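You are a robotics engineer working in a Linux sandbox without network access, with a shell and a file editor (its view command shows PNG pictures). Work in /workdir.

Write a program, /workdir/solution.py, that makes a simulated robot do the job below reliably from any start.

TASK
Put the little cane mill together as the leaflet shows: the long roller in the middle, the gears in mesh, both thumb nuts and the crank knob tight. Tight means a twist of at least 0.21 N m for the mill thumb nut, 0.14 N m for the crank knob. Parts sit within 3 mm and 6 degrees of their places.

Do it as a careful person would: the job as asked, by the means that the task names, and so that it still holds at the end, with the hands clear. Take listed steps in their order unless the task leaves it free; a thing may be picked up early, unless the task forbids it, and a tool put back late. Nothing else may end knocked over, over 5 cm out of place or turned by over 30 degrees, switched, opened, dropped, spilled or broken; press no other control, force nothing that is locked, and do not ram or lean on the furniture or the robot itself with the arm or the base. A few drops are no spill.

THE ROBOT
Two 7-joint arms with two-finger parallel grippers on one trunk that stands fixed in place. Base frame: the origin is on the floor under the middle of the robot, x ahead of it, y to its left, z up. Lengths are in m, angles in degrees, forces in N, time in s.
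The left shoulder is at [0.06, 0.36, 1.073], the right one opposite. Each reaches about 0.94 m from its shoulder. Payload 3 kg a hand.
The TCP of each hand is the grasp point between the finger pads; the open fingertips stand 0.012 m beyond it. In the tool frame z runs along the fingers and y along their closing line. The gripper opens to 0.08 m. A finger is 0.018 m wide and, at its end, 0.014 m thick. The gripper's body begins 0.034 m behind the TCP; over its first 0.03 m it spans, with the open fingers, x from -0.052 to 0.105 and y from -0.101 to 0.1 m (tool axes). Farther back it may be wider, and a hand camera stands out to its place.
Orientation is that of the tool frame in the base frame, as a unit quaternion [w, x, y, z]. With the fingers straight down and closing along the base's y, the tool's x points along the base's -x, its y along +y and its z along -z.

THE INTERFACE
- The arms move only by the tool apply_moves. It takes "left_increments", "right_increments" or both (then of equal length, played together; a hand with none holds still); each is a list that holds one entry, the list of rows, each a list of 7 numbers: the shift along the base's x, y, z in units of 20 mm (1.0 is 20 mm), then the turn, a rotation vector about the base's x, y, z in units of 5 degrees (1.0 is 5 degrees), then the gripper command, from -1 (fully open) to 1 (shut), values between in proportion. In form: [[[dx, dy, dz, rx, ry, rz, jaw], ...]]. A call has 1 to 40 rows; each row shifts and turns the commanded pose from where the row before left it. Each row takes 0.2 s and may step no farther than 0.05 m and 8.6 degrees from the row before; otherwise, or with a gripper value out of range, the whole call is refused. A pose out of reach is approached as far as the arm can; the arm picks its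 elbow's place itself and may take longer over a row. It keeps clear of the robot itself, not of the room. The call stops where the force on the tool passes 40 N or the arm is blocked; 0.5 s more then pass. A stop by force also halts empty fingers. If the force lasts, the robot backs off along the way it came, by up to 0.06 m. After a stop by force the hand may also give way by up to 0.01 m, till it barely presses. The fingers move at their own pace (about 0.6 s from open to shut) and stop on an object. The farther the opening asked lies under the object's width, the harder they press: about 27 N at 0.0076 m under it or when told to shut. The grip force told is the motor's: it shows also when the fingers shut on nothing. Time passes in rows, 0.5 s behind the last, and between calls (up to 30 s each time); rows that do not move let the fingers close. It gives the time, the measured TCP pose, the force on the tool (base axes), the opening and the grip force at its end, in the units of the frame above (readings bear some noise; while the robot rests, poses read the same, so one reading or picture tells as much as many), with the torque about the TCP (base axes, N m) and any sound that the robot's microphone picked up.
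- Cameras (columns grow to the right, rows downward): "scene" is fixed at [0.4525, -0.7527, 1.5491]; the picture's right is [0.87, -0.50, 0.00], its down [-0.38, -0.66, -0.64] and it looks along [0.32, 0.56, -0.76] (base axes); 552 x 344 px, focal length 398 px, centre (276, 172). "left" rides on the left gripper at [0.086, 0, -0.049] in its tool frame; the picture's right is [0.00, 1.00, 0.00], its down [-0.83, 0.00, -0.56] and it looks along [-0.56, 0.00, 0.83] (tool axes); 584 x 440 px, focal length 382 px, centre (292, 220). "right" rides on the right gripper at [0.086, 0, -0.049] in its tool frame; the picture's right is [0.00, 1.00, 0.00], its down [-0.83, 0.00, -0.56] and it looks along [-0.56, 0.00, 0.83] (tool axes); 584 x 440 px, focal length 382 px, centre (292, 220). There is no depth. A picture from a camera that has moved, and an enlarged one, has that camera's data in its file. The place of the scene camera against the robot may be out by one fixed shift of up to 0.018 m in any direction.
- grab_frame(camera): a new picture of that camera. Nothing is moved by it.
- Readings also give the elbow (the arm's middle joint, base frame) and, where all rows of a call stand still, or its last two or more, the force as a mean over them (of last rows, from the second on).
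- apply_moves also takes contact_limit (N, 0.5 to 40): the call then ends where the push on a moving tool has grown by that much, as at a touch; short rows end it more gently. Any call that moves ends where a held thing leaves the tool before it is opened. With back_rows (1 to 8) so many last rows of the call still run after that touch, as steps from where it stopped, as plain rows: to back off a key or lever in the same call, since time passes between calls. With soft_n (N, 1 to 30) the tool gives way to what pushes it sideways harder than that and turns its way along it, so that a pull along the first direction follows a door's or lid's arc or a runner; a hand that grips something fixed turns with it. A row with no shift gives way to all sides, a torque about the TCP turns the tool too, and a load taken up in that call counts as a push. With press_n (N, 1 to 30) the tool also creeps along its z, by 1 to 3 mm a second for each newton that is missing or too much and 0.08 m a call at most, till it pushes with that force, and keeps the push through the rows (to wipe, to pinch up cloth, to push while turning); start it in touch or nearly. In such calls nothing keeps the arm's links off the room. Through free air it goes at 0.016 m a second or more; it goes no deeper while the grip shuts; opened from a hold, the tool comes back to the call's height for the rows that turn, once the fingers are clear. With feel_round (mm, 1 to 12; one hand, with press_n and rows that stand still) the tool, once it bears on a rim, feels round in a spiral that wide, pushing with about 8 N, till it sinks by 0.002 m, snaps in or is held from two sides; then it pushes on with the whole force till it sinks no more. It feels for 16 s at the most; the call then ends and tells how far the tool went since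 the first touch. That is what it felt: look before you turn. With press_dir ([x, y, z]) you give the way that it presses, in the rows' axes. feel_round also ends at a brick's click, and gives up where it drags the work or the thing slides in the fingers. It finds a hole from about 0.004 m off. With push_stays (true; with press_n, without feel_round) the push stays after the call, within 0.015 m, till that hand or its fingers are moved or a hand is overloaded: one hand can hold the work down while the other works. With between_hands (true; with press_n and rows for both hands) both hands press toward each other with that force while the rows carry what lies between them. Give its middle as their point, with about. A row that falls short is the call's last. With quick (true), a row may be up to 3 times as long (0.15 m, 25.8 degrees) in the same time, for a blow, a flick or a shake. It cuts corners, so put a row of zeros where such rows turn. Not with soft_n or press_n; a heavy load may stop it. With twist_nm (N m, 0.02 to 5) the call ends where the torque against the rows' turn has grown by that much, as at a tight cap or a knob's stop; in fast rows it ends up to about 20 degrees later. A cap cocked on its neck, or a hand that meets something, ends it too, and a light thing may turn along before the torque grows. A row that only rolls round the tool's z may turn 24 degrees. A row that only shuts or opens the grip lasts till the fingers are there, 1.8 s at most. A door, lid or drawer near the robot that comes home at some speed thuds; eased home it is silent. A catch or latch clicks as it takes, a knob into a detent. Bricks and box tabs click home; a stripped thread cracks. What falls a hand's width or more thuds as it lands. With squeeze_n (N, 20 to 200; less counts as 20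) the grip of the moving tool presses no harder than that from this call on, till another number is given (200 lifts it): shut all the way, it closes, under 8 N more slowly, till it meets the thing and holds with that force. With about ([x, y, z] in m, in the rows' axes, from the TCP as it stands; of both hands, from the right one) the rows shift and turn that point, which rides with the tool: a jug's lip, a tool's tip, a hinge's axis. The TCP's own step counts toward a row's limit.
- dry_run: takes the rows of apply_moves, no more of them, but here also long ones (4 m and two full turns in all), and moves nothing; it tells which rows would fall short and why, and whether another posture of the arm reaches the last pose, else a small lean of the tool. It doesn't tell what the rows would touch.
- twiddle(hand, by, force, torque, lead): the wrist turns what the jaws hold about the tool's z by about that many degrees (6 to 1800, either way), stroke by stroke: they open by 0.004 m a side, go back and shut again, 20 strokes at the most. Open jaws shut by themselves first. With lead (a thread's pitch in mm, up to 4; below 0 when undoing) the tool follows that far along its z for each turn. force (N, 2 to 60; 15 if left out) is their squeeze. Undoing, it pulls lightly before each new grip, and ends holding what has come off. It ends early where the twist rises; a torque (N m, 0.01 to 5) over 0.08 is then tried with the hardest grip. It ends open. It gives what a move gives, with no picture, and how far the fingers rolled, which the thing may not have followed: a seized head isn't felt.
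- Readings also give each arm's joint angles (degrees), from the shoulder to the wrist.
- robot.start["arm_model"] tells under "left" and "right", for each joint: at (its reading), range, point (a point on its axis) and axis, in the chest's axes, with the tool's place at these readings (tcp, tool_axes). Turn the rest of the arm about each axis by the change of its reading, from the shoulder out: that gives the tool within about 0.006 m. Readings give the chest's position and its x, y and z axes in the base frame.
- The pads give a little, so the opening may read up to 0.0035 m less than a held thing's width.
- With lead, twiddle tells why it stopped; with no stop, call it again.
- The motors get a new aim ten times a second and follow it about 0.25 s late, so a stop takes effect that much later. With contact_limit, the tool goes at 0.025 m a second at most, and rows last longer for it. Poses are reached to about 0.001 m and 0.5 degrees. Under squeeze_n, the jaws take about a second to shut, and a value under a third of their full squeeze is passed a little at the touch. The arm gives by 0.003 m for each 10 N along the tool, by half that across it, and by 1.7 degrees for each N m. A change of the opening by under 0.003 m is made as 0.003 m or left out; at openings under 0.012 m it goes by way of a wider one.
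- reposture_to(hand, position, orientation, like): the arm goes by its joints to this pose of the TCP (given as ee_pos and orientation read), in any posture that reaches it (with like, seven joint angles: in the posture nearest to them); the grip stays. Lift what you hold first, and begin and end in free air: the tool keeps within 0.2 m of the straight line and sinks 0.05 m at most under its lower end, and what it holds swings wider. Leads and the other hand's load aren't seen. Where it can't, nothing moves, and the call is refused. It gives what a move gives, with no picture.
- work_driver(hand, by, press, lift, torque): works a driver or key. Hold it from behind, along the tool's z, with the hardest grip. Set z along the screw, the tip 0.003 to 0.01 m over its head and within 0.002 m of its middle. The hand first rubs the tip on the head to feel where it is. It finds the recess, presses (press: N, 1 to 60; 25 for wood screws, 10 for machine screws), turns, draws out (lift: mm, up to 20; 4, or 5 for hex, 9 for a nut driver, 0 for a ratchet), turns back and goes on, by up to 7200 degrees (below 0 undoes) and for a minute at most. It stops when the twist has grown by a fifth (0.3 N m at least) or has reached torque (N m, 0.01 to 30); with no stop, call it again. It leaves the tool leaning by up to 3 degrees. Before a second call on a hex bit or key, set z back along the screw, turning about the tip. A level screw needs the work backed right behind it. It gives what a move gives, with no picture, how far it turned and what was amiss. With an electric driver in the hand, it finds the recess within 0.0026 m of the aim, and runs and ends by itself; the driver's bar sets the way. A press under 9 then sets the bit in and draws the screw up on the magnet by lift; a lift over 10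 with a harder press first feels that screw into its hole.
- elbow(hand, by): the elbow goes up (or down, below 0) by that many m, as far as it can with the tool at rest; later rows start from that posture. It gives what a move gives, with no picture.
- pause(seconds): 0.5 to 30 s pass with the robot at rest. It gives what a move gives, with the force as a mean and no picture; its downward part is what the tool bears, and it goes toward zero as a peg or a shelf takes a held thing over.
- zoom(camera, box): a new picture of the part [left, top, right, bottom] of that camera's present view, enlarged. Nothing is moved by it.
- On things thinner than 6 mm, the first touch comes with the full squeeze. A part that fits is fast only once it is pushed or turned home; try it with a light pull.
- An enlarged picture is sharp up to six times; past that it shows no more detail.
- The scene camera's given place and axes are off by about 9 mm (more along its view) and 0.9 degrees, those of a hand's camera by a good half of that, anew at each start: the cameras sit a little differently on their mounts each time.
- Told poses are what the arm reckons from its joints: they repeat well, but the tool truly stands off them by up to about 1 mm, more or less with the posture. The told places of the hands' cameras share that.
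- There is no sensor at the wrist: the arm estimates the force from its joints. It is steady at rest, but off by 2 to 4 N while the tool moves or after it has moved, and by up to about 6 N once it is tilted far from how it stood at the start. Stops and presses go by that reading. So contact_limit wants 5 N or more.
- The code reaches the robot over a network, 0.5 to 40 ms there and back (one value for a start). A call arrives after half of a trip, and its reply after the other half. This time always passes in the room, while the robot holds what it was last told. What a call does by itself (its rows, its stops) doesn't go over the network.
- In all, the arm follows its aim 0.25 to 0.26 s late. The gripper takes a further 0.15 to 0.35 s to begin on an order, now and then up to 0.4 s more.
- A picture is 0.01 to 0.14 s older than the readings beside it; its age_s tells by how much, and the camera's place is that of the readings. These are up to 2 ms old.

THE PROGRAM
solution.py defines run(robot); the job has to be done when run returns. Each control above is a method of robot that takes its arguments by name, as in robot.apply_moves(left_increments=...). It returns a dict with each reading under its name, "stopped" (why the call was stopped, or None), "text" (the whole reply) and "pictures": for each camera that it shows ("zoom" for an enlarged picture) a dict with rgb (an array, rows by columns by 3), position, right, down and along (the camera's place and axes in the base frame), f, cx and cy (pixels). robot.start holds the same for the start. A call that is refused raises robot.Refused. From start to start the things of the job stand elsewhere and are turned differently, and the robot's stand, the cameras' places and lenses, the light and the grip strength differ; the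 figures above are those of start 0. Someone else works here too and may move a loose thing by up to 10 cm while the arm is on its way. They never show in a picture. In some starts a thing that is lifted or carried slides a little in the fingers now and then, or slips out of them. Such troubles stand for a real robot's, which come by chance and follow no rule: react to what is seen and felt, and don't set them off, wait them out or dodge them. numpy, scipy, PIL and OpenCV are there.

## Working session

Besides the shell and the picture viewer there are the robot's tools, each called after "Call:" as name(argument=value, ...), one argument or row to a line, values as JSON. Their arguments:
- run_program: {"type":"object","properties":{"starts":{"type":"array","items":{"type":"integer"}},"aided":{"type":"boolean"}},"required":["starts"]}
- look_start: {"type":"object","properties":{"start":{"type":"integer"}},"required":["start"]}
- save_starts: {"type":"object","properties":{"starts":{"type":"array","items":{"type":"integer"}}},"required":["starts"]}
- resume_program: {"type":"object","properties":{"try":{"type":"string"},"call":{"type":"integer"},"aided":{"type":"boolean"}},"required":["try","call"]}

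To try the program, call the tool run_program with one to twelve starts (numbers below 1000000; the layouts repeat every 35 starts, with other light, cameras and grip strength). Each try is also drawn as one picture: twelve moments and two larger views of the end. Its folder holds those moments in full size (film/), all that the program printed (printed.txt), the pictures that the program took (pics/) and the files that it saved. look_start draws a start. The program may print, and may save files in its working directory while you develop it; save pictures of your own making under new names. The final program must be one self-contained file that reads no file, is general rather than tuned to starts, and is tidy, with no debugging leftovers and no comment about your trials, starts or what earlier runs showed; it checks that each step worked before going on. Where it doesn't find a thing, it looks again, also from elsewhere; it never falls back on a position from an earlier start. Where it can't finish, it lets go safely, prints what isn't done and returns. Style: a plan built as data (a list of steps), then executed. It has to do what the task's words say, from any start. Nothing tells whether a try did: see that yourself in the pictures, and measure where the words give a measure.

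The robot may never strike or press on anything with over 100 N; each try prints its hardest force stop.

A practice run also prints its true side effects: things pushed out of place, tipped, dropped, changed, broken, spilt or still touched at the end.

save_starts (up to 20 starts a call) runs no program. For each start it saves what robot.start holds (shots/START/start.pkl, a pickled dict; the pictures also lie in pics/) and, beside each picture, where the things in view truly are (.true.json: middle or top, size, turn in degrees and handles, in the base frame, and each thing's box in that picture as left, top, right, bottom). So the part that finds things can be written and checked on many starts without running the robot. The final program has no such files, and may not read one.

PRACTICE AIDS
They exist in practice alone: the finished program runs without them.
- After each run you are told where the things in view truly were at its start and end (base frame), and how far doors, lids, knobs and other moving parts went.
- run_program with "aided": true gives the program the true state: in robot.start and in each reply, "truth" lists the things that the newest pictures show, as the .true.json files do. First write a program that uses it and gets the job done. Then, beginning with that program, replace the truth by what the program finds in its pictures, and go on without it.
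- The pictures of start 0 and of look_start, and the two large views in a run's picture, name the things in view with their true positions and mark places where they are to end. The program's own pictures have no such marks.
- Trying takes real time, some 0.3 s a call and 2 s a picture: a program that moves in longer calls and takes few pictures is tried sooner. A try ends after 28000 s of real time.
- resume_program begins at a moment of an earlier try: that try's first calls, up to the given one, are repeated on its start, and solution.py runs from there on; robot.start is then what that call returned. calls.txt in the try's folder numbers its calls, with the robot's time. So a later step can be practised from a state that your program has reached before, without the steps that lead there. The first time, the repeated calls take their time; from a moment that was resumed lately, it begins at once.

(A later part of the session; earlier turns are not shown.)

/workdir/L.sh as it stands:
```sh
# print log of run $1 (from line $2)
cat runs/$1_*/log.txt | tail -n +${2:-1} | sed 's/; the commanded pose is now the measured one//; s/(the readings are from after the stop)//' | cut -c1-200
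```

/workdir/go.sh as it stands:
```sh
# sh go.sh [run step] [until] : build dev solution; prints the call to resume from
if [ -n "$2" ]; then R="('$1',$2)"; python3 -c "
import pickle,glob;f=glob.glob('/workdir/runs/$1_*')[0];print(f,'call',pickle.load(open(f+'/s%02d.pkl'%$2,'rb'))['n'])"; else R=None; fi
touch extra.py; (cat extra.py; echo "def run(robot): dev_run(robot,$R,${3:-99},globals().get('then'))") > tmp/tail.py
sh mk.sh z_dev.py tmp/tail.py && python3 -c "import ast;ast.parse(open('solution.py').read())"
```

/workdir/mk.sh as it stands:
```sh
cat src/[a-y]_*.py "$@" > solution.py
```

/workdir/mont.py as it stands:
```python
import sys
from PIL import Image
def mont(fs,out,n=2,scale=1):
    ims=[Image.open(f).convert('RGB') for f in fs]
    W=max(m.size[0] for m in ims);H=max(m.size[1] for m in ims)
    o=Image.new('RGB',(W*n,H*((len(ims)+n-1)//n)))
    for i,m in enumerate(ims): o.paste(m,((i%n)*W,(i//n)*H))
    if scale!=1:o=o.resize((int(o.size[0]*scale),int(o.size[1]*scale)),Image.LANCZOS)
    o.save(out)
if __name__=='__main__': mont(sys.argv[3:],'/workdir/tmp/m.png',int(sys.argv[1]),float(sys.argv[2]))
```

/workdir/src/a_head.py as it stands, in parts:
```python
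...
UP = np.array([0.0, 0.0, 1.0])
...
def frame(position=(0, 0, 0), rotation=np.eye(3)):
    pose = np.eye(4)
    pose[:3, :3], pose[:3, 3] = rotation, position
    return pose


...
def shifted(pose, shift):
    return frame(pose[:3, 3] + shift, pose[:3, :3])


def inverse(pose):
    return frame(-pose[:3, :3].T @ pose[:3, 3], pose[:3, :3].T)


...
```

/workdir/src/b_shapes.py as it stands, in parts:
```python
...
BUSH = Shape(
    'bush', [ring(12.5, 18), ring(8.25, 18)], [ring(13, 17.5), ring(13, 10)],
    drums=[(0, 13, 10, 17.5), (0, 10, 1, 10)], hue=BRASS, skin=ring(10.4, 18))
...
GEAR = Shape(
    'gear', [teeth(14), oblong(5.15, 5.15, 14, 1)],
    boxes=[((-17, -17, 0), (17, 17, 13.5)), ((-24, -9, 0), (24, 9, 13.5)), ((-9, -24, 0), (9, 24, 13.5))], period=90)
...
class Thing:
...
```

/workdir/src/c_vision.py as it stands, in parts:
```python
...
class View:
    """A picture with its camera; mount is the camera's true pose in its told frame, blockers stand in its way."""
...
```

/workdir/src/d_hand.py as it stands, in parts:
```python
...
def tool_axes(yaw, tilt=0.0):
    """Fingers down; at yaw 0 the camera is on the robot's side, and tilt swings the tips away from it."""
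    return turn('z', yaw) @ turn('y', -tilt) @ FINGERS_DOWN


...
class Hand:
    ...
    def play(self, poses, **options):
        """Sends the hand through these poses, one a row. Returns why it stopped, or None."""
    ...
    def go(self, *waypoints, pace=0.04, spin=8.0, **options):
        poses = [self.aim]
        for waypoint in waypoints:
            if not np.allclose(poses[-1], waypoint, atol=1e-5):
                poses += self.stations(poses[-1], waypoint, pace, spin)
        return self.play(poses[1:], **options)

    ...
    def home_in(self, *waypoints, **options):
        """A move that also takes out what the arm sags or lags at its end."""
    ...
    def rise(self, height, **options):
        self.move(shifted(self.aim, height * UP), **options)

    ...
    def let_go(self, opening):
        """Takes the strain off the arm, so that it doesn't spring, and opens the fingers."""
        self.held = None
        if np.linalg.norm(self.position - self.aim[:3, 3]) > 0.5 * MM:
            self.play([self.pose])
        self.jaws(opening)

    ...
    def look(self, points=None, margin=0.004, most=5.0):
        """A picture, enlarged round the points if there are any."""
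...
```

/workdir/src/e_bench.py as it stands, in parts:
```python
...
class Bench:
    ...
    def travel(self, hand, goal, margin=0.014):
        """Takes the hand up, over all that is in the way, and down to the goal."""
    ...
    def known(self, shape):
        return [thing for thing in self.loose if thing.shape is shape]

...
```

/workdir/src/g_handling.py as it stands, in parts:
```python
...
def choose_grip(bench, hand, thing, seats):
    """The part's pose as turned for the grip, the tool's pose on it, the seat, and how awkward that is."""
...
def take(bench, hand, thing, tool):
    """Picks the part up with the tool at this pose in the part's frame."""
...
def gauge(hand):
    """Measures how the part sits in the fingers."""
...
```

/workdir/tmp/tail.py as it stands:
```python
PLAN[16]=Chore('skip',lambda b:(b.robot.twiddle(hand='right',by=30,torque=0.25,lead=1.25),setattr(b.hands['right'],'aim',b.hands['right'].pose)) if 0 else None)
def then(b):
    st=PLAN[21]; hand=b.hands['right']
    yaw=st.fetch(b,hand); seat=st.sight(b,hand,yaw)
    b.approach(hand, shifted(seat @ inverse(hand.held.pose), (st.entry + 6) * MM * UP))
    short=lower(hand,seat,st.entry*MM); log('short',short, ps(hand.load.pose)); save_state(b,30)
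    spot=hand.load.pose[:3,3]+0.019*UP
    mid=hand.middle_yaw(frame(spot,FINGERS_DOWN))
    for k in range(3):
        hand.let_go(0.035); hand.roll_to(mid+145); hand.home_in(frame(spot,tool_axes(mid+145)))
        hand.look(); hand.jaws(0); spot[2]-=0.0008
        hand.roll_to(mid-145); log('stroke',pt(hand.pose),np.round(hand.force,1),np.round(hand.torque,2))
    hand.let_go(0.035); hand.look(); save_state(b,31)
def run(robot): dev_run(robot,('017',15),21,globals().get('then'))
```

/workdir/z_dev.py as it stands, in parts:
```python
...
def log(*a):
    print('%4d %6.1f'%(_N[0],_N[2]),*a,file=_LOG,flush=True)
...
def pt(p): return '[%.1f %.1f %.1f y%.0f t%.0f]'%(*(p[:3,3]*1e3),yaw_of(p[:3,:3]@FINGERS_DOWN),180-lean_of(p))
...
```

```bash
cd /workdir && sh L.sh 021
```

```text
 409    0.0 STEP 15 thumb nut at -100 mm, 120 mm up real 0
 414  553.4    fit take thumb nut 0.91 d [ 0.4  0.4 -0.8] [ 0. -0.  0.] [657.8 -375.6 735.3 y3.5 l0.0]
 419  558.9    grip w 29.1 F 27 [657.9 -375.2 750.5 y3 t0]
 424  565.2    fit gauge thumb nut 0.96 d [-0.1 -0.   0.4] [ 0.3 -0.1  0. ] [742.8 -91.8 881.7 y19.2 l0.1]
 425  565.2    fit refit base 0.70 d [-1.7 -2.4  2.6] [-0.3 -0.   0.9] [677.5 -49.8 731.2 y140.0 l0.3]
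 428  571.5    ! apply_moves {'contact_limit': 9} stopped in row 14 (right hand): the force on the tool changed by as much as 
 428  571.5    lower short 0.2 dxy [-0.1  0.9] dF [0.6 2.  1.9] [753.6 -113.2 874.2 y20 t0]
 436  583.5    stroke 210..-80 [753.9 -114.1 873.0 y-80 t0] [0.  3.4 1.6] [1.2 1.5 0.7] T -0.08 -0.08 0.00 0.02  -0.02 spring -0.50
 443  594.7    stroke 210..-80 [753.5 -113.9 873.6 y-81 t0] [-3.   1.2  2.8] [-3.2 -0.1  1.7] T 0.02 0.00 -0.01 -0.04  0.03 spring 0.00
 448  604.7    stroke 210..-80 [753.7 -114.4 871.8 y-81 t0] [-1.2  5.3  1.8] [-0.1  2.6  0.5] T 0.03 0.03 -0.03 -0.03  0.00 spring -0.48
 455  615.1    stroke 210..70 [753.4 -113.4 870.4 y69 t0] [0.5 4.7 1.1] [ 0.6  2.8 -0.6] T -0.05 -0.01 0.02 0.03  -0.01 spring 0.25
 461  622.6    stroke 210..70 [753.5 -114.5 870.6 y69 t0] [1.1 2.8 1.9] [0.4 0.8 0.4] T -0.09 -0.12 0.09 0.11  -0.02 spring -0.16
 467  630.6    stroke 210..70 [753.8 -114.2 869.7 y69 t0] [0.3 4.1 1.1] [ 0.9  3.8 -0.8] T 0.10 0.10 0.03 0.02  0.01 spring -0.16
 474  639.0    stroke 210..70 [753.4 -113.7 869.3 y70 t0] [-2.6  1.4  3.7] [-0.5  0.2  0. ] T -0.04 -0.04 -0.11 -0.09  -0.02 spring -0.25
 481  647.4    stroke 210..70 [753.4 -113.3 869.6 y70 t0] [-2.5  0.1  2. ] [ 0.3 -0.2  0.3] T 0.04 0.02 -0.13 -0.09  -0.04 spring -0.07
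 486  654.7    stroke 210..70 [753.6 -113.6 869.6 y70 t0] [2.9 2.9 3. ] [1.7 2.  3. ] T 0.03 0.04 -0.13 -0.05  -0.08 spring -0.25
 493  662.8    stroke 210..70 [753.3 -113.2 867.9 y69 t0] [0.  2.1 0.6] [-0.3 -0.3  0.1] T 0.01 0.02 -0.06 -0.05  -0.01 spring -0.09
 498  670.0    stroke 210..70 [753.9 -113.7 867.6 y69 t1] [-0.9  3.3  3.3] [0.9 0.8 1.6] T 0.03 0.02 0.01 0.04  -0.03 spring -0.07
 503  676.8    stroke 210..70 [753.4 -113.7 866.8 y69 t0] [-1.9  1.6  1.1] [-0.2  0.4  0.5] T -0.07 -0.09 -0.08 -0.04  -0.04 spring -0.25
 510  684.9    stroke 210..70 [753.4 -113.2 866.0 y69 t0] [-0.3  1.1  1.9] [0.9 0.3 0.2] T 0.03 0.05 -0.10 -0.05  -0.05 spring 0.00
 517  694.0    stroke 210..70 [753.3 -113.4 865.5 y69 t0] [-0.6  0.   1.4] [-0.4  0.2  0.1] T -0.01 -0.07 -0.11 -0.04  -0.07 spring 0.00
 523  701.5    stroke 210..70 [753.8 -114.1 866.9 y69 t0] [2.7 1.6 0.5] [ 3.7 -0.7  0. ] T 0.02 0.17 0.03 -0.06  0.09 spring 0.00
 527  707.8    stroke 210..70 [753.5 -113.7 866.3 y69 t0] [-0.7  2.3  1.8] [0.3 0.3 0.6] T 0.08 0.02 0.13 0.00  0.13 spring 0.16
 533  715.2    stroke 210..70 [753.8 -113.2 865.6 y69 t0] [-3.4  1.6  0.6] [-2.5 -0.3 -0.4] T -0.11 -0.15 0.11 0.03  0.08 spring -0.00
 539  723.1    stroke 210..70 [753.1 -113.3 865.5 y69 t0] [-3.3  1.8  0.9] [-2.2 -0.2 -0.4] T -0.04 -0.09 0.11 0.05  0.06 spring 0.16
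 545  731.2    stroke 210..70 [753.3 -114.1 867.1 y69 t0] [-3.7 -1.   2.1] [-4.9 -3.8  2. ] T -0.04 -0.08 0.14 -0.05  0.19 spring 0.16
 549  737.6    stroke 210..70 [753.6 -113.9 866.6 y70 t0] [-1.6  3.   1.7] [-0.4  3.   0. ] T -0.01 -0.06 0.07 0.08  -0.01 spring 0.00
 555  745.7    stroke 210..70 [753.9 -113.7 866.7 y69 t0] [-3.9  0.   1.5] [-2.1 -2.8  0. ] T 0.12 -0.04 0.15 -0.02  0.17 spring 0.57
 561  753.3    stroke 210..70 [753.2 -113.5 866.5 y69 t0] [-4.5 -0.4  1.6] [-2.8 -0.9 -0.3] T 0.01 0.08 0.13 -0.02  0.15 spring 0.16
 563  754.9    fit __call__ thumb nut 0.90 d [-1.8 -1.2  0. ] [-0.4  0.4  0. ] [752.3 -116.5 851.2 y20.0 l0.5]
 563  754.9 STEP 16 skip real 123
 563  754.9 STEP 17 gear at -42 mm, 128 mm up real 123
 569  767.5    fit take gear 0.96 d [ 0.6  0.4 -1.5] [-0.   0.  -0.1] [655.8 214.4 733.2 y-97.3 l0.0]
 572  771.5    grip w 46.8 F 27 [655.4 214.4 751.0 y-22 t10]
 577  777.7    fit gauge gear 0.99 d [ 0. -2.  0.] [ 0.3  0.4 -0.1] [692.5 -98.1 922.5 y-114.7 l0.8]
 578  777.7    fit refit base 0.63 d [ 0.9  3.6 -2.3] [-0.1  0.2 -2. ] [675.4 -51.7 728.7 y138.0 l0.2]
 579  777.7    fit sight short roller 0.96 d [ 1.4 -0.1 -1.7] [ 0.   0.  -0.7] [707.4 -80.4 750.1 y-27.7 l0.0]
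 583  784.2    lower short 5.7 dxy [-0.7 -0.1] dF [-0.9 -0.5  0.3] [707.6 -78.8 880.3 y-43 t10]
 585  787.3    ! apply_moves {'contact_limit': 9} stopped in row 8 (left hand): the force on the tool changed by as much as w 
 585  787.3    lower short 0.4 dxy [-0.9 -0.1] dF [ 0.6 -0.3  1. ] [707.4 -78.8 875.0 y-42 t10]
 588  790.0    fit __call__ gear 0.99 d [0.5 0.6 0.7] [ 0.1  0.2 -0.3] [706.5 -80.3 857.6 y-117.3 l0.3]
 588  790.0 STEP 18 gear at +42 mm, 128 mm up real 145
 593  798.9    fit take gear 0.99 d [-0.5  0.2 -1.4] [ 0.   0.  -0.1] [665.7 299.2 733.3 y-7.3 l0.0]
 596  803.0    grip w 46.8 F 27 [666.0 298.9 749.3 y7 t0]
 598  808.3    ! apply_moves {} stopped in row 17 (left hand): the held thing left the tool; the commanded  
 598  808.3    ~ ['heard: thud']
 598  808.3 ^^^^^^^^^^^^^^^^^^^^^^^^^^^^^^^^^^^^^^^^^^^^^^^^^^^^^^^^^^^
  File "solution.py", line 779, in travel
    hand.home_in(start, end, goal)
    ~~~~~~~~~~~~^^^^^^^^^^^^^^^^^^
  File "solution.py", line 663, in home_in
    self.move(*waypoints, **options)
    ~~~~~~~~~^^^^^^^^^^^^^^^^^^^^^^^
  File "solution.py", line 656, in move
    stopped = self.go(*waypoints, **options)
  File "solution.py", line 652, in go
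    return self.play(poses[1:], **options)
           ~~~~~~~~~^^^^^^^^^^^^^^^^^^^^^^
  File "solution.py", line 634, in play
    self.take_note(reply)
    ~~~~~~~~~~~~~~^^^^^^^
  File "solution.py", line 645, in take_note
    raise Dropped(self.held.shape.name)
<run_path>.Dropped: gear
```

```bash
cd /workdir && python3 mont.py 3 0.8 runs/019_start14/o0690_10.jpg runs/019_start14/o0714_15.jpg runs/021_start14/o0593_*.jpg runs/021_start14/o0577_*.jpg $(ls runs/021_start14/pics/*_left.png | tail -1) $(ls runs/021_start14/pics/*_scene.png | tail -1)
```

```text
(no output)
```

View /workdir/tmp/m.png

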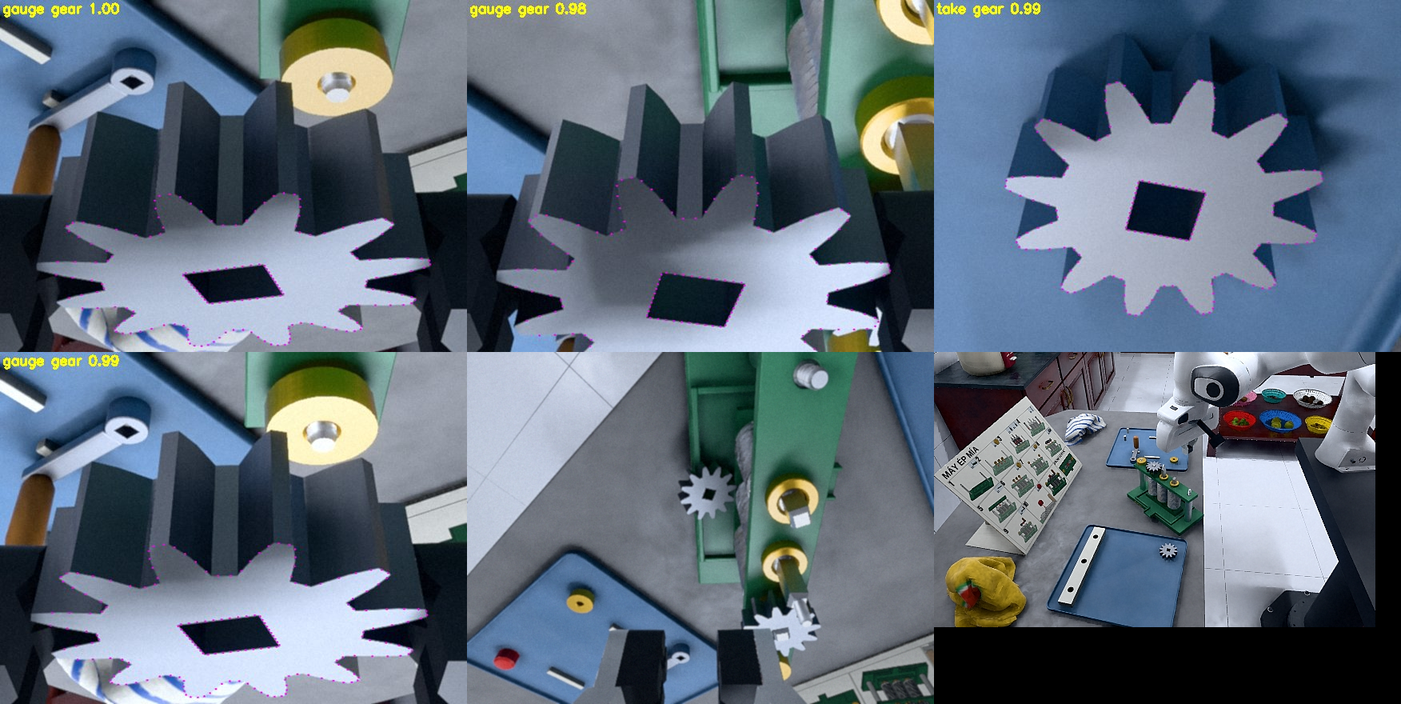

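```bash
cd /workdir && cat > extra.py <<'E'
def then(b):
    hand=b.hands['left']
    for shape in (GEAR,BUSH,GEAR,BUSH,GEAR,GEAR):
        things=b.known(shape); thing=things[0]; home=thing.pose.copy()
        _,pose,tool,seat=choose_grip(b,hand,thing,[home]); thing.pose=pose
        try:
            take(b,hand,thing,tool); home=thing.pose.copy(); gauge(hand); h0=hand.held.pose
            for k in range(3):
                b.travel(hand,frame((0.68,0.0 if k%2==0 else 0.3,0.93),tool_axes(-30 if k%2==0 else 10)))
                gauge(hand); d=inverse(h0)@hand.held.pose
                log('CARRY',shape.name,k,np.round(d[:3,3]*1e3,1),np.round(Rotation.from_matrix(d[:3,:3]).as_rotvec(degrees=True),1),'w %.1f'%(hand.width*1e3))
            b.travel(hand,shifted(home@inverse(hand.held.pose),0.03*UP))
            hand.go(home@inverse(hand.held.pose),pace=0.005,contact_limit=9); hand.let_go(hand.width+0.012); hand.rise(0.05)
            b.loose.append(Thing(shape,home))
        except Trouble as e:
            log('TROUBLE',repr(e),pt(hand.pose)); hand.held=None; hand.look(); hand.rise(0.03)
            if thing in b.loose: b.loose.remove(thing)
E
sh go.sh "" "" 1
```

```text
(no output)
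```

Call:
run_program(
  starts=[14,0,3,5,7,8],
)

```text
start 14: the program ran to its end; ended at 254 s after 234 calls; force stops 0; side effects: none; picture: runs/022_start14/film.png
truly, at the start (base frame, m): cane mill base middle [0.828, -0.125, 0.799], turned 171.0 degrees; mill bush middle [0.797, 0.285, 0.743], turned -97.0 degrees; mill bush middle [0.737, 0.292, 0.743], turned -97.0 degrees; short mill roller middle [0.877, 0.276, 0.797], turned -97.0 degrees; mill gear middle [0.668, 0.3, 0.741], turned -97.0 degrees; mill bush middle [0.765, 0.229, 0.743], turned -141.0 degrees; mill bush middle [0.712, 0.169, 0.743], turned -128.0 degrees; long mill roller middle [0.857, 0.107, 0.81], turned -97.0 degrees; mill gear middle [0.658, 0.215, 0.741], turned -97.0 degrees; mill bush middle [0.765, 0.13, 0.743], turned -142.0 degrees; mill bush middle [0.718, 0.123, 0.743], turned -97.0 degrees; short mill roller middle [0.867, 0.191, 0.797], turned -97.0 degrees; mill gear middle [0.648, 0.131, 0.741], turned -97.0 degrees; mill spacer middle [0.868, -0.424, 0.78], turned -91.0 degrees; mill spacer middle [0.867, -0.484, 0.78], turned -91.0 degrees; mill top plate middle [0.742, -0.377, 0.747], turned -91.0 degrees
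truly, at the end (base frame, m): cane mill base middle [0.828, -0.125, 0.799], turned 171.0 degrees; mill bush middle [0.796, 0.285, 0.743], turned -96.0 degrees; mill bush middle [0.737, 0.292, 0.743], turned -97.0 degrees; short mill roller middle [0.877, 0.276, 0.797], turned -97.0 degrees; mill gear middle [0.667, 0.302, 0.741], turned -97.0 degrees; mill bush middle [0.765, 0.229, 0.743], turned -141.0 degrees; mill bush middle [0.711, 0.169, 0.743], turned -136.0 degrees; long mill roller middle [0.857, 0.107, 0.81], turned -97.0 degrees; mill gear middle [0.658, 0.214, 0.741], turned -97.0 degrees; mill bush middle [0.765, 0.13, 0.743], turned -142.0 degrees; mill bush middle [0.718, 0.123, 0.743], turned -97.0 degrees; short mill roller middle [0.867, 0.191, 0.797], turned -97.0 degrees; mill gear middle [0.648, 0.132, 0.741], turned -96.0 degrees; mill spacer middle [0.868, -0.424, 0.78], turned -91.0 degrees; mill spacer middle [0.867, -0.484, 0.78], turned -91.0 degrees; mill top plate middle [0.742, -0.377, 0.747], turned -91.0 degrees

start 0: the program ran to its end; ended at 246 s after 225 calls; force stops 0; side effects: none; picture: runs/022_start0/film.png
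truly, at the start (base frame, m): cane mill base middle [0.77, -0.136, 0.799], turned -85.0 degrees; mill bush middle [0.771, 0.249, 0.743], turned -90.0 degrees; mill bush middle [0.711, 0.249, 0.743], turned -90.0 degrees; short mill roller middle [0.851, 0.249, 0.797], turned -90.0 degrees; mill gear middle [0.641, 0.249, 0.741], turned -90.0 degrees; mill bush middle [0.718, 0.191, 0.743], turned -30.0 degrees; mill bush middle [0.748, 0.121, 0.743], turned -5.0 degrees; long mill roller middle [0.851, 0.079, 0.81], turned -90.0 degrees; mill gear middle [0.641, 0.164, 0.741], turned -90.0 degrees; mill bush middle [0.771, 0.079, 0.743], turned -90.0 degrees; mill bush middle [0.711, 0.079, 0.743], turned -90.0 degrees; short mill roller middle [0.851, 0.164, 0.797], turned -90.0 degrees; mill gear middle [0.641, 0.079, 0.741], turned -90.0 degrees; mill spacer middle [0.867, -0.465, 0.78], turned -90.0 degrees; mill spacer middle [0.867, -0.525, 0.78], turned -90.0 degrees; mill top plate middle [0.74, -0.42, 0.747], turned -90.0 degrees
truly, at the end (base frame, m): cane mill base middle [0.77, -0.136, 0.799], turned -85.0 degrees; mill bush middle [0.771, 0.249, 0.743], turned -90.0 degrees; mill bush middle [0.711, 0.249, 0.743], turned -90.0 degrees; short mill roller middle [0.851, 0.249, 0.797], turned -90.0 degrees; mill gear middle [0.639, 0.249, 0.741], turned -90.0 degrees; mill bush middle [0.718, 0.191, 0.743], turned -30.0 degrees; mill bush middle [0.747, 0.122, 0.743], turned -3.0 degrees; long mill roller middle [0.851, 0.079, 0.81], turned -90.0 degrees; mill gear middle [0.639, 0.162, 0.741], turned -90.0 degrees; mill bush middle [0.771, 0.078, 0.743], turned -90.0 degrees; mill bush middle [0.711, 0.079, 0.743], turned -90.0 degrees; short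 mill roller middle [0.851, 0.164, 0.797], turned -90.0 degrees; mill gear middle [0.638, 0.079, 0.741], turned -90.0 degrees; mill spacer middle [0.867, -0.465, 0.78], turned -90.0 degrees; mill spacer middle [0.867, -0.525, 0.78], turned -90.0 degrees; mill top plate middle [0.74, -0.42, 0.747], turned -90.0 degrees

start 3: the program ran to its end; ended at 245 s after 222 calls; force stops 0; side effects: none; picture: runs/022_start3/film.png
truly, at the start (base frame, m): cane mill base middle [0.771, -0.033, 0.799], turned -145.0 degrees; mill bush middle [0.781, 0.329, 0.743], turned -89.0 degrees; mill bush middle [0.721, 0.329, 0.743], turned -89.0 degrees; short mill roller middle [0.861, 0.33, 0.797], turned -89.0 degrees; mill gear middle [0.651, 0.328, 0.741], turned -89.0 degrees; mill bush middle [0.81, 0.214, 0.743], turned 42.0 degrees; mill bush middle [0.715, 0.257, 0.743], turned -56.0 degrees; long mill roller middle [0.863, 0.16, 0.81], turned -89.0 degrees; mill gear middle [0.652, 0.243, 0.741], turned -89.0 degrees; mill bush middle [0.783, 0.159, 0.743], turned -89.0 degrees; mill bush middle [0.723, 0.159, 0.743], turned -89.0 degrees; short mill roller middle [0.862, 0.245, 0.797], turned -89.0 degrees; mill gear middle [0.653, 0.158, 0.741], turned -89.0 degrees; mill spacer middle [0.874, -0.358, 0.78], turned -87.0 degrees; mill spacer middle [0.878, -0.418, 0.78], turned -87.0 degrees; mill top plate middle [0.745, -0.32, 0.747], turned -87.0 degrees
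truly, at the end (base frame, m): cane mill base middle [0.771, -0.033, 0.799], turned -145.0 degrees; mill bush middle [0.781, 0.328, 0.743], turned -90.0 degrees; mill bush middle [0.721, 0.329, 0.743], turned -89.0 degrees; short mill roller middle [0.861, 0.33, 0.797], turned -89.0 degrees; mill gear middle [0.65, 0.327, 0.741], turned -90.0 degrees; mill bush middle [0.81, 0.214, 0.743], turned 42.0 degrees; mill bush middle [0.715, 0.257, 0.743], turned -56.0 degrees; long mill roller middle [0.863, 0.16, 0.81], turned -89.0 degrees; mill gear middle [0.651, 0.241, 0.741], turned -90.0 degrees; mill bush middle [0.782, 0.159, 0.743], turned -89.0 degrees; mill bush middle [0.723, 0.159, 0.743], turned -89.0 degrees; short mill roller middle [0.862, 0.245, 0.797], turned -89.0 degrees; mill gear middle [0.651, 0.157, 0.741], turned -89.0 degrees; mill spacer middle [0.874, -0.358, 0.78], turned -87.0 degrees; mill spacer middle [0.878, -0.418, 0.78], turned -87.0 degrees; mill top plate middle [0.745, -0.32, 0.747], turned -87.0 degrees

start 5: the program ran to its end; ended at 250 s after 233 calls; force stops 0; side effects: none; picture: runs/022_start5/film.png
truly, at the start (base frame, m): cane mill base middle [0.821, -0.142, 0.799], turned -93.0 degrees; mill bush middle [0.78, 0.235, 0.743], turned -90.0 degrees; mill bush middle [0.72, 0.235, 0.743], turned -90.0 degrees; short mill roller middle [0.86, 0.235, 0.797], turned -90.0 degrees; mill gear middle [0.65, 0.235, 0.741], turned -90.0 degrees; mill bush middle [0.807, 0.163, 0.743], turned 14.0 degrees; mill bush middle [0.727, 0.173, 0.743], turned 33.0 degrees; long mill roller middle [0.86, 0.065, 0.81], turned -90.0 degrees; mill gear middle [0.65, 0.15, 0.741], turned -90.0 degrees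; mill bush middle [0.781, 0.086, 0.743], turned -55.0 degrees; mill bush middle [0.72, 0.065, 0.743], turned -90.0 degrees; short mill roller middle [0.86, 0.15, 0.797], turned -90.0 degrees; mill gear middle [0.65, 0.065, 0.741], turned -90.0 degrees; mill spacer middle [0.878, -0.469, 0.78], turned -86.0 degrees; mill spacer middle [0.882, -0.529, 0.78], turned -86.0 degrees; mill top plate middle [0.749, -0.432, 0.747], turned -86.0 degrees
truly, at the end (base frame, m): cane mill base middle [0.821, -0.142, 0.799], turned -93.0 degrees; mill bush middle [0.779, 0.235, 0.743], turned -91.0 degrees; mill bush middle [0.72, 0.235, 0.743], turned -90.0 degrees; short mill roller middle [0.86, 0.235, 0.797], turned -90.0 degrees; mill gear middle [0.648, 0.235, 0.741], turned -90.0 degrees; mill bush middle [0.804, 0.162, 0.743], turned 14.0 degrees; mill bush middle [0.727, 0.173, 0.743], turned 33.0 degrees; long mill roller middle [0.86, 0.065, 0.81], turned -90.0 degrees; mill gear middle [0.649, 0.149, 0.741], turned -90.0 degrees; mill bush middle [0.781, 0.086, 0.743], turned -55.0 degrees; mill bush middle [0.72, 0.065, 0.743], turned -90.0 degrees; short mill roller middle [0.86, 0.15, 0.797], turned -90.0 degrees; mill gear middle [0.649, 0.064, 0.741], turned -90.0 degrees; mill spacer middle [0.878, -0.469, 0.78], turned -86.0 degrees; mill spacer middle [0.882, -0.529, 0.78], turned -86.0 degrees; mill top plate middle [0.749, -0.432, 0.747], turned -86.0 degrees

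start 7: the program ran to its end; ended at 44 s after 33 calls; force stops 0; side effects: none; picture: runs/022_start7/film.png
truly, at the start (base frame, m): cane mill base middle [0.801, -0.146, 0.799], turned -31.0 degrees; mill bush middle [0.801, 0.241, 0.743], turned -99.0 degrees; mill bush middle [0.742, 0.251, 0.743], turned -99.0 degrees; short mill roller middle [0.88, 0.229, 0.797], turned -99.0 degrees; mill gear middle [0.673, 0.261, 0.741], turned -99.0 degrees; mill bush middle [0.784, 0.136, 0.743], turned -14.0 degrees; mill bush middle [0.777, 0.201, 0.743], turned 117.0 degrees; long mill roller middle [0.854, 0.061, 0.81], turned -99.0 degrees; mill gear middle [0.66, 0.177, 0.741], turned -99.0 degrees; mill bush middle [0.798, 0.082, 0.743], turned -123.0 degrees; mill bush middle [0.716, 0.083, 0.743], turned -99.0 degrees; short mill roller middle [0.867, 0.145, 0.797], turned -99.0 degrees; mill gear middle [0.647, 0.093, 0.741], turned -99.0 degrees; mill spacer middle [0.867, -0.487, 0.78], turned -91.0 degrees; mill spacer middle [0.866, -0.547, 0.78], turned -91.0 degrees; mill top plate middle [0.741, -0.44, 0.747], turned -91.0 degrees
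truly, at the end (base frame, m): cane mill base middle [0.801, -0.146, 0.799], turned -31.0 degrees; mill bush middle [0.801, 0.241, 0.743], turned -99.0 degrees; mill bush middle [0.742, 0.251, 0.743], turned -99.0 degrees; short mill roller middle [0.88, 0.229, 0.797], turned -99.0 degrees; mill gear middle [0.673, 0.261, 0.741], turned -99.0 degrees; mill bush middle [0.784, 0.136, 0.743], turned -14.0 degrees; mill bush middle [0.777, 0.201, 0.743], turned 117.0 degrees; long mill roller middle [0.854, 0.061, 0.81], turned -99.0 degrees; mill gear middle [0.66, 0.177, 0.741], turned -99.0 degrees; mill bush middle [0.798, 0.082, 0.743], turned -123.0 degrees; mill bush middle [0.716, 0.083, 0.743], turned -99.0 degrees; short mill roller middle [0.867, 0.145, 0.797], turned -99.0 degrees; mill gear middle [0.647, 0.093, 0.741], turned -99.0 degrees; mill spacer middle [0.867, -0.487, 0.78], turned -91.0 degrees; mill spacer middle [0.866, -0.547, 0.78], turned -91.0 degrees; mill top plate middle [0.741, -0.44, 0.747], turned -91.0 degrees

start 8: the program ran to its end; ended at 253 s after 236 calls; force stops 0; side effects: none; picture: runs/022_start8/film.png
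truly, at the start (base frame, m): cane mill base middle [0.784, -0.095, 0.799], turned -90.0 degrees; mill bush middle [0.777, 0.281, 0.743], turned -88.0 degrees; mill bush middle [0.717, 0.279, 0.743], turned -88.0 degrees; short mill roller middle [0.857, 0.283, 0.797], turned -88.0 degrees; mill gear middle [0.647, 0.276, 0.741], turned -88.0 degrees; mill bush middle [0.808, 0.199, 0.743], turned -109.0 degrees; mill bush middle [0.771, 0.241, 0.743], turned 2.0 degrees; long mill roller middle [0.862, 0.113, 0.81], turned -88.0 degrees; mill gear middle [0.65, 0.191, 0.741], turned -88.0 degrees; mill bush middle [0.783, 0.111, 0.743], turned -88.0 degrees; mill bush middle [0.723, 0.109, 0.743], turned -88.0 degrees; short mill roller middle [0.86, 0.198, 0.797], turned -88.0 degrees; mill gear middle [0.653, 0.106, 0.741], turned -88.0 degrees; mill spacer middle [0.867, -0.415, 0.78], turned -90.0 degrees; mill spacer middle [0.867, -0.475, 0.78], turned -90.0 degrees; mill top plate middle [0.74, -0.37, 0.747], turned -90.0 degrees
truly, at the end (base frame, m): cane mill base middle [0.784, -0.095, 0.799], turned -90.0 degrees; mill bush middle [0.778, 0.282, 0.743], turned -87.0 degrees; mill bush middle [0.717, 0.279, 0.743], turned -88.0 degrees; short mill roller middle [0.857, 0.283, 0.797], turned -88.0 degrees; mill gear middle [0.647, 0.274, 0.741], turned -88.0 degrees; mill bush middle [0.807, 0.198, 0.743], turned -109.0 degrees; mill bush middle [0.771, 0.241, 0.743], turned 2.0 degrees; long mill roller middle [0.863, 0.113, 0.81], turned -88.0 degrees; mill gear middle [0.65, 0.19, 0.741], turned -88.0 degrees; mill bush middle [0.783, 0.111, 0.743], turned -88.0 degrees; mill bush middle [0.723, 0.109, 0.743], turned -88.0 degrees; short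 mill roller middle [0.86, 0.198, 0.797], turned -88.0 degrees; mill gear middle [0.652, 0.104, 0.741], turned -88.0 degrees; mill spacer middle [0.867, -0.415, 0.78], turned -90.0 degrees; mill spacer middle [0.867, -0.475, 0.78], turned -90.0 degrees; mill top plate middle [0.74, -0.37, 0.747], turned -90.0 degrees
```

```bash
cd /workdir; for s in 14 0 3 5 8; do echo == $s; grep -E "mount|lacking" runs/022_start$s/log.txt | tail -2; grep -E "grip w" runs/022_start$s/log.txt | head -1;  grep -E "TROUBLE|~" runs/022_start$s/log.txt; grep CARRY runs/022_start$s/log.txt | awk '{print}' | grep " 2 \[" | cut -c13-; grep "fit gauge" runs/022_start$s/log.txt | awk 'NR%4==1' | cut -c16-80; done; cat runs/022_start7/log.txt
```

```text
== 14
  32   45.3    mount [ 2.5  4.2 11.4] [0.34 0.11 0.5 ] err 0.40 z 0.2
  52   53.0    lacking []
  61   68.1    grip w 46.8 F 27 [665.4 297.9 748.3 y9 t0]
CARRY gear 2 [ 0.7 -1.5 -0.5] [-0.1 -0.1  0. ] w 46.8
CARRY bush 2 [-0.1 -0.5 -0.3] [-0.2 -0.   0. ] w 24.6
CARRY gear 2 [0.1 0.1 0. ] [0.  0.1 0.1] w 46.8
CARRY bush 2 [-0.5  0.5 -0.1] [0.3 0.1 0.1] w 24.6
CARRY gear 2 [-0.3  0.1 -0.1] [-0.   0.1  0.2] w 46.8
CARRY gear 2 [ 0.9 -1.4  0.2] [-0.1 -0.   0.1] w 46.8
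fit gauge gear 0.96 d [ 0.2 -0.5  0. ] [0.  0.2 0.1] [666.0 297.8
fit gauge bush 0.97 d [ 0.9 -1.6  0.2] [-1.1 -0.  -0. ] [794.5 28
fit gauge gear 1.00 d [-0.1 -2.4 -0.2] [ 0.6 -0.2 -0.2] [655.1 21
fit gauge bush 0.94 d [ 1.5 -1.7 -0.7] [ 0.9 -0.2  0.1] [709.7 16
fit gauge gear 0.98 d [ 0.9 -1.9  0.1] [-0.3  0.3 -0.1] [645.6 12
fit gauge gear 0.99 d [ 0.4  0.3 -0.4] [0.1 0.2 0.2] [666.9 300.5
== 0
  31   46.4    mount [4.2 0.2 9. ] [ 0.45  0.37 -0.02] err 0.32 z 0.6
  51   54.5    lacking []
  59   68.4    grip w 47.0 F 27 [640.1 76.0 750.5 y15 t0]
CARRY gear 2 [ 1.6 -0.4  0.2] [-0.1  0.1  0. ] w 47.0
CARRY bush 2 [ 0.8  0.1 -2.7] [-0.1 -1.1 -0. ] w 24.4
CARRY gear 2 [ 1.2 -0.   0. ] [0.  0.1 0.1] w 47.0
CARRY bush 2 [ 0.8 -0.7 -1.1] [ 0.3 -0.3  0.1] w 24.4
CARRY gear 2 [ 1.5 -0.2  0.1] [ 0.2 -0.1  0.1] w 47.0
CARRY gear 2 [ 1.4 -0.2 -0.4] [0. 0. 0.] w 47.0
fit gauge gear 1.00 d [-0.4 -1.5 -0.4] [-0.1 -0.  -0.5] [640.6 74
fit gauge bush 0.83 d [ 0.5 -1.9  0.3] [ 0.3 -0.3  0.1] [770.0 75
fit gauge gear 1.00 d [ 0.3 -0.7 -0. ] [-0.3 -0.   0.1] [640.2 24
fit gauge bush 0.92 d [-0.1 -2.1  0.1] [-1.3 -0.   0. ] [745.9 11
fit gauge gear 1.00 d [ 0.5 -1.4  0.1] [-0.3 -0.1  0. ] [640.4 16
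fit gauge gear 1.00 d [ 0.6 -0.9  0.3] [-0.1 -0.1  0.1] [639.2 75
== 3
  26   37.4    mount [-2.2  2.6  2.5] [ 0.15 -0.73 -0.19] err 0.27 z -0.6
  46   45.0    lacking []
  57   63.1    grip w 46.8 F 43 [653.0 157.5 749.3 y16 t1]
CARRY gear 2 [1.4 0.6 0.3] [-0.  0. -0.] w 46.8
CARRY bush 2 [ 0.5  0.  -0.1] [0.1 0.  0. ] w 24.5
CARRY gear 2 [1.3 0.8 0.1] [0.  0.1 0.1] w 46.8
CARRY bush 2 [ 0.8  0.5 -0.2] [-0.1 -0.1 -0. ] w 24.8
CARRY gear 2 [0.7 0.5 0.1] [-0.1  0.1  0. ] w 46.8
CARRY gear 2 [1.3 0.5 0.3] [ 0.  -0.   0.1] w 46.8
fit gauge gear 0.99 d [-0.6 -0.8 -0.1] [-0.7  0.   0.1] [652.9 15
fit gauge bush 0.93 d [-0.1 -1.   0.2] [-0.3 -0.2 -0. ] [782.9 15
fit gauge gear 1.00 d [ 0.3 -1.1 -0.1] [0.  0.1 0.1] [652.5 240.3
fit gauge bush 0.98 d [-0.5 -2.5  0.6] [-0.9 -0.1  0. ] [781.1 32
fit gauge gear 0.99 d [ 0.5 -1.7  0.1] [-0.5  0.   0.1] [651.7 32
fit gauge gear 0.99 d [-0.1 -1.5  0.1] [-0.2  0.1  0. ] [652.2 15
== 5
  33   44.5    mount [-1.9  2.4 -0.2] [ 0.49 -0.23 -0.44] err 0.40 z 1.0
  54   52.1    lacking []
  64   67.8    grip w 47.2 F 22 [651.2 233.6 748.5 y15 t0]
CARRY gear 2 [1.2 0.8 0.3] [ 0.1 -0.2 -0. ] w 47.2
CARRY bush 2 [ 1.1 -0.2  0.8] [-0.2 -0.   0.1] w 24.8
CARRY gear 2 [ 1.9  0.7 -0. ] [-0.   0.1  0.1] w 47.2
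CARRY bush 2 [0.4 0.1 0.1] [ 0.1 -0.  -0. ] w 24.8
CARRY gear 2 [ 1.2  0.6 -0. ] [-0. -0. -0.] w 47.2
CARRY gear 2 [1.2 0.1 0. ] [-0.1 -0.   0. ] w 47.2
fit gauge gear 0.98 d [-0.3 -1.8 -0.5] [-0.1  0.3  0. ] [651.3 23
fit gauge bush 0.90 d [ 0.2 -1.4 -0.1] [-1.   0.2 -0. ] [808.7 15
fit gauge gear 0.99 d [ 0.7 -2.1  0.3] [-0.4  0.2  0.2] [652.1 61
fit gauge bush 0.96 d [-1.1 -1.8 -0.6] [ 0.4 -0.7  0. ] [780.5 23
fit gauge gear 0.99 d [ 0.2 -2.5  0.3] [-0.1  0.2  0.1] [651.6 14
fit gauge gear 0.99 d [ 0.4 -2.   0.1] [-0.1  0.1  0.1] [650.4 23
== 8
  32   42.0    mount [-2.2 -2.7  6.1] [0.58 0.35 0.1 ] err 0.39 z 1.1
  61   56.9    lacking []
  70   68.8    grip w 46.7 F 39 [648.7 275.0 749.5 y17 t0]
CARRY gear 2 [ 0.3  1.4 -0.1] [0.  0.1 0. ] w 46.7
CARRY bush 2 [0.1 1.  0.9] [ 0.4 -0.1 -0. ] w 24.3
CARRY gear 2 [0.1 1.9 0.2] [0.1 0.1 0.1] w 46.7
CARRY bush 2 [-0.2 -1.1 -0.1] [ 0.2  1.6 -0.3] w 24.7
CARRY gear 2 [0.2 1.3 0.2] [ 0.1 -0.1 -0. ] w 46.7
CARRY gear 2 [0.1 1.2 0.2] [-0.1  0.   0.1] w 46.7
fit gauge gear 0.98 d [-0.6 -1.6  0.3] [-0.6 -0.3 -0.1] [649.4 27
fit gauge bush 0.91 d [ 1.  -0.7 -0.6] [ 0.1  1.6 -0. ] [810.8 19
fit gauge gear 0.99 d [ 0.3 -1.6  0. ] [0.1 0.  0. ] [655.6 104.0
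fit gauge bush 0.85 d [ 0.4 -0.1  0.2] [ 0.3 -0.2  0. ] [778.4 27
fit gauge gear 0.98 d [-0.2 -2.4  0.1] [ 0.1 -0.   0.3] [652.4 18
fit gauge gear 0.98 d [ 0.1 -2.  -0.2] [ 0.  -0.4 -0.1] [649.5 27
   0    0.0 STEP 0 look over the left tray real 0
  13   14.6    mount [-2.   1.5  1.1] [0.45 0.22 0.13] err 0.26 z 3.0
  17   19.6    mount [-1.4  1.5  1.7] [0.03 0.68 0.46] err 0.29 z 3.1
  21   27.2    mount [-1.9  2.6  0.9] [0.1  0.73 0.41] err 0.31 z 3.8
  25   32.9    mount [-1.5  4.1 -0.8] [0.12 0.6  0.6 ] err 0.33 z 6.2
  29   38.6    mount [-2.   1.4  3.2] [0.11 0.79 0.29] err 0.33 z 1.5
  30   43.8 p(b)
    ~~~~^^^
  File "solution.py", line 1343, in __call__
    self.action(bench)
    ~~~~~~~~~~~^^^^^^^
  File "solution.py", line 1350, in action
    bench.calibrate(hand)
    ~~~~~~~~~~~~~~~^^^^^^
  File "solution.py", line 882, in calibrate
    self.travel(hand, pose)
    ~~~~~~~~~~~^^^^^^^^^^^^
  File "solution.py", line 777, in travel
    return hand.home_in(goal)
           ~~~~~~~~~~~~^^^^^^
  File "solution.py", line 663, in home_in
    self.move(*waypoints, **options)
    ~~~~~~~~~^^^^^^^^^^^^^^^^^^^^^^^
  File "solution.py", line 659, in move
    raise Trouble(f'the {self.name} hand did not get where it was sent')
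<run_path>.Trouble: the left hand did not get where it was sent
```

```bash
cd /workdir && sed -n '8,32p' runs/022_start3/log.txt | cut -c1-150; ls runs/022_start3/pics | sed -n '50,70p' | tr '\n' ' '; cat $(ls runs/022_start3/pics/*zoom.json | tail -1)
```

```text
  46   45.0    lacking []
  46   45.0 END real 60
  52   57.6    fit take gear 1.00 d [ 0.3 -0.4 -0.1] [ 0.  0. -0.] [653.0 156.7 733.9 y0.6 l0.0]
  57   63.1    grip w 46.8 F 43 [653.0 157.5 749.3 y16 t1]
  59   64.4    fit gauge gear 0.99 d [-0.6 -0.8 -0.1] [-0.7  0.   0.1] [652.9 155.3 763.7 y0.7 l0.7]
  63   69.0    fit gauge gear 0.99 d [1.3 0.1 0.4] [-0.2  0.  -0. ] [679.9 -1.5 914.6 y-44.7 l0.3]
  63   69.0 CARRY gear 0 [1.2 0.4 0.4] [-0.2 -0.  -0. ] w 46.8
  66   72.2    fit gauge gear 0.99 d [-1.1 -0.3 -0.2] [ 0.2  0.  -0. ] [680.0 297.9 914.7 y-5.0 l0.5]
  66   72.2 CARRY gear 1 [ 0.3 -0.1  0.1] [ 0.  0. -0.] w 46.8
  70   76.2    fit gauge gear 0.99 d [1.3 0.4 0.2] [-0.  0.  0.] [679.5 -1.8 915.3 y-45.3 l0.5]
  70   76.2 CARRY gear 2 [1.4 0.6 0.3] [-0.  0. -0.] w 46.8
  82   90.6    fit take bush 0.99 d [ 0.1 -0.4  0. ] [ 0. -0.  0.] [782.8 158.0 733.4 y-13.4 l0.0]
  87   95.5    grip w 24.5 F 44 [782.3 158.6 756.9 y-14 t0]
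  89   96.8    fit gauge bush 0.93 d [-0.1 -1.   0.2] [-0.3 -0.2 -0. ] [782.9 156.6 763.6 y-13.4 l0.3]
  93  101.2    fit gauge bush 0.95 d [ 0.3  0.  -0.4] [-0.  0.  0.] [680.6 -1.5 906.2 y-29.7 l0.1]
  93  101.2 CARRY bush 0 [ 0.3  0.  -0.4] [-0.  0.  0.] w 24.5
  97  105.0    fit gauge bush 0.93 d [-0.7 -0.   0.3] [ 0.1  0.  -0. ] [680.0 297.9 907.4 y10.0 l0.2]
  97  105.0 CARRY bush 1 [-0.5  0.  -0.1] [0.  0.1 0. ] w 24.5
 101  108.9    fit gauge bush 0.93 d [ 1. -0.  0.] [ 0.1 -0.   0. ] [680.3 -1.9 907.0 y-29.8 l0.3]
 101  108.9 CARRY bush 2 [ 0.5  0.  -0.1] [0.1 0.  0. ] w 24.5
 111  121.0    fit take gear 1.00 d [ 0.2 -0.1 -0.4] [ 0.  0. -0.] [651.9 241.9 733.6 y0.6 l0.0]
 116  126.5    grip w 46.8 F 44 [652.5 242.6 750.0 y16 t0]
 118  127.8    fit gauge gear 1.00 d [ 0.3 -1.1 -0.1] [0.  0.1 0.1] [652.5 240.3 763.5 y0.7 l0.1]
 122  132.4    fit gauge gear 0.98 d [1.6 0.2 0.4] [0.1 0.  0.1] [681.0 -1.8 913.4 y-44.8 l0.1]
 122  132.4 CARRY gear 0 [1.5 0.6 0.4] [0.  0.  0.1] w 46.8
049_zoom.png 051_zoom.json 051_zoom.png 052_zoom.json 052_zoom.png 053_zoom.json 053_zoom.png 060_zoom.json 060_zoom.png 069_zoom.json 069_zoom.png 073_zoom.json 073_zoom.png 077_zoom.json 077_zoom.png 081_zoom.json 081_zoom.png 096_zoom.json 096_zoom.png 104_zoom.json 104_zoom.png {"position": [0.6059, 0.0405, 0.9793], "right": [0.5013, 0.8653, 0.0068], "down": [0.7145, -0.4183, 0.5609], "along": [0.4881, -0.2763, -0.8279], "f": 871.7, "cx": 253.2, "cy": -61.6, "age_s": 0.105}
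```

```bash
cd /workdir && cat > extra.py <<'E'
def then(b):
    hand=b.hands['left']
    for k,(x,y,z,yaw,t) in enumerate([(.68,0,.93,-30,0),(.68,.3,.93,10,0),(.68,0,.93,-30,0),(.68,0,.93,60,0),(.75,.2,.9,0,25),(.68,.3,.93,10,0)]):
        hand.home_in(frame((x,y,z),tool_axes(yaw,t)))
        for j in range(2):
            r=b.robot.grab_frame(camera='left'); v=View(r['pictures']['left'])
            d=inverse(hand.pose)@v.told@inverse(hand.lens)
            log(k,pt(hand.pose),np.round(d[:3,3]*1e3,2),np.round(Rotation.from_matrix(d[:3,:3]).as_rotvec(degrees=True),2), r.get('left_ee_pos'), r['pictures']['left']['position'], hand.reply['left_orientation'])
            hand.play([hand.aim]*2)
    log(list(r.keys()), r['text'])
    log(hand.reply['text'])
E
sh go.sh "" "" 0
```

```text
(no output)
```

Call:
run_program(
  starts=[3],
)

```text
start 3: the program ran to its end; ended at 35 s after 42 calls; force stops 0; side effects: none; picture: runs/023_start3/film.png
truly, at the start (base frame, m): cane mill base middle [0.771, -0.033, 0.799], turned -145.0 degrees; mill bush middle [0.781, 0.329, 0.743], turned -89.0 degrees; mill bush middle [0.721, 0.329, 0.743], turned -89.0 degrees; short mill roller middle [0.861, 0.33, 0.797], turned -89.0 degrees; mill gear middle [0.651, 0.328, 0.741], turned -89.0 degrees; mill bush middle [0.81, 0.214, 0.743], turned 42.0 degrees; mill bush middle [0.715, 0.257, 0.743], turned -56.0 degrees; long mill roller middle [0.863, 0.16, 0.81], turned -89.0 degrees; mill gear middle [0.652, 0.243, 0.741], turned -89.0 degrees; mill bush middle [0.783, 0.159, 0.743], turned -89.0 degrees; mill bush middle [0.723, 0.159, 0.743], turned -89.0 degrees; short mill roller middle [0.862, 0.245, 0.797], turned -89.0 degrees; mill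 gear middle [0.653, 0.158, 0.741], turned -89.0 degrees; mill spacer middle [0.874, -0.358, 0.78], turned -87.0 degrees; mill spacer middle [0.878, -0.418, 0.78], turned -87.0 degrees; mill top plate middle [0.745, -0.32, 0.747], turned -87.0 degrees
truly, at the end (base frame, m): cane mill base middle [0.771, -0.033, 0.799], turned -145.0 degrees; mill bush middle [0.781, 0.329, 0.743], turned -89.0 degrees; mill bush middle [0.721, 0.329, 0.743], turned -89.0 degrees; short mill roller middle [0.861, 0.33, 0.797], turned -89.0 degrees; mill gear middle [0.651, 0.328, 0.741], turned -89.0 degrees; mill bush middle [0.81, 0.214, 0.743], turned 42.0 degrees; mill bush middle [0.715, 0.257, 0.743], turned -56.0 degrees; long mill roller middle [0.863, 0.16, 0.81], turned -89.0 degrees; mill gear middle [0.652, 0.243, 0.741], turned -89.0 degrees; mill bush middle [0.783, 0.159, 0.743], turned -89.0 degrees; mill bush middle [0.723, 0.159, 0.743], turned -89.0 degrees; short mill roller middle [0.862, 0.245, 0.797], turned -89.0 degrees; mill gear middle [0.653, 0.158, 0.741], turned -89.0 degrees; mill spacer middle [0.874, -0.358, 0.78], turned -87.0 degrees; mill spacer middle [0.878, -0.418, 0.78], turned -87.0 degrees; mill top plate middle [0.745, -0.32, 0.747], turned -87.0 degrees
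```

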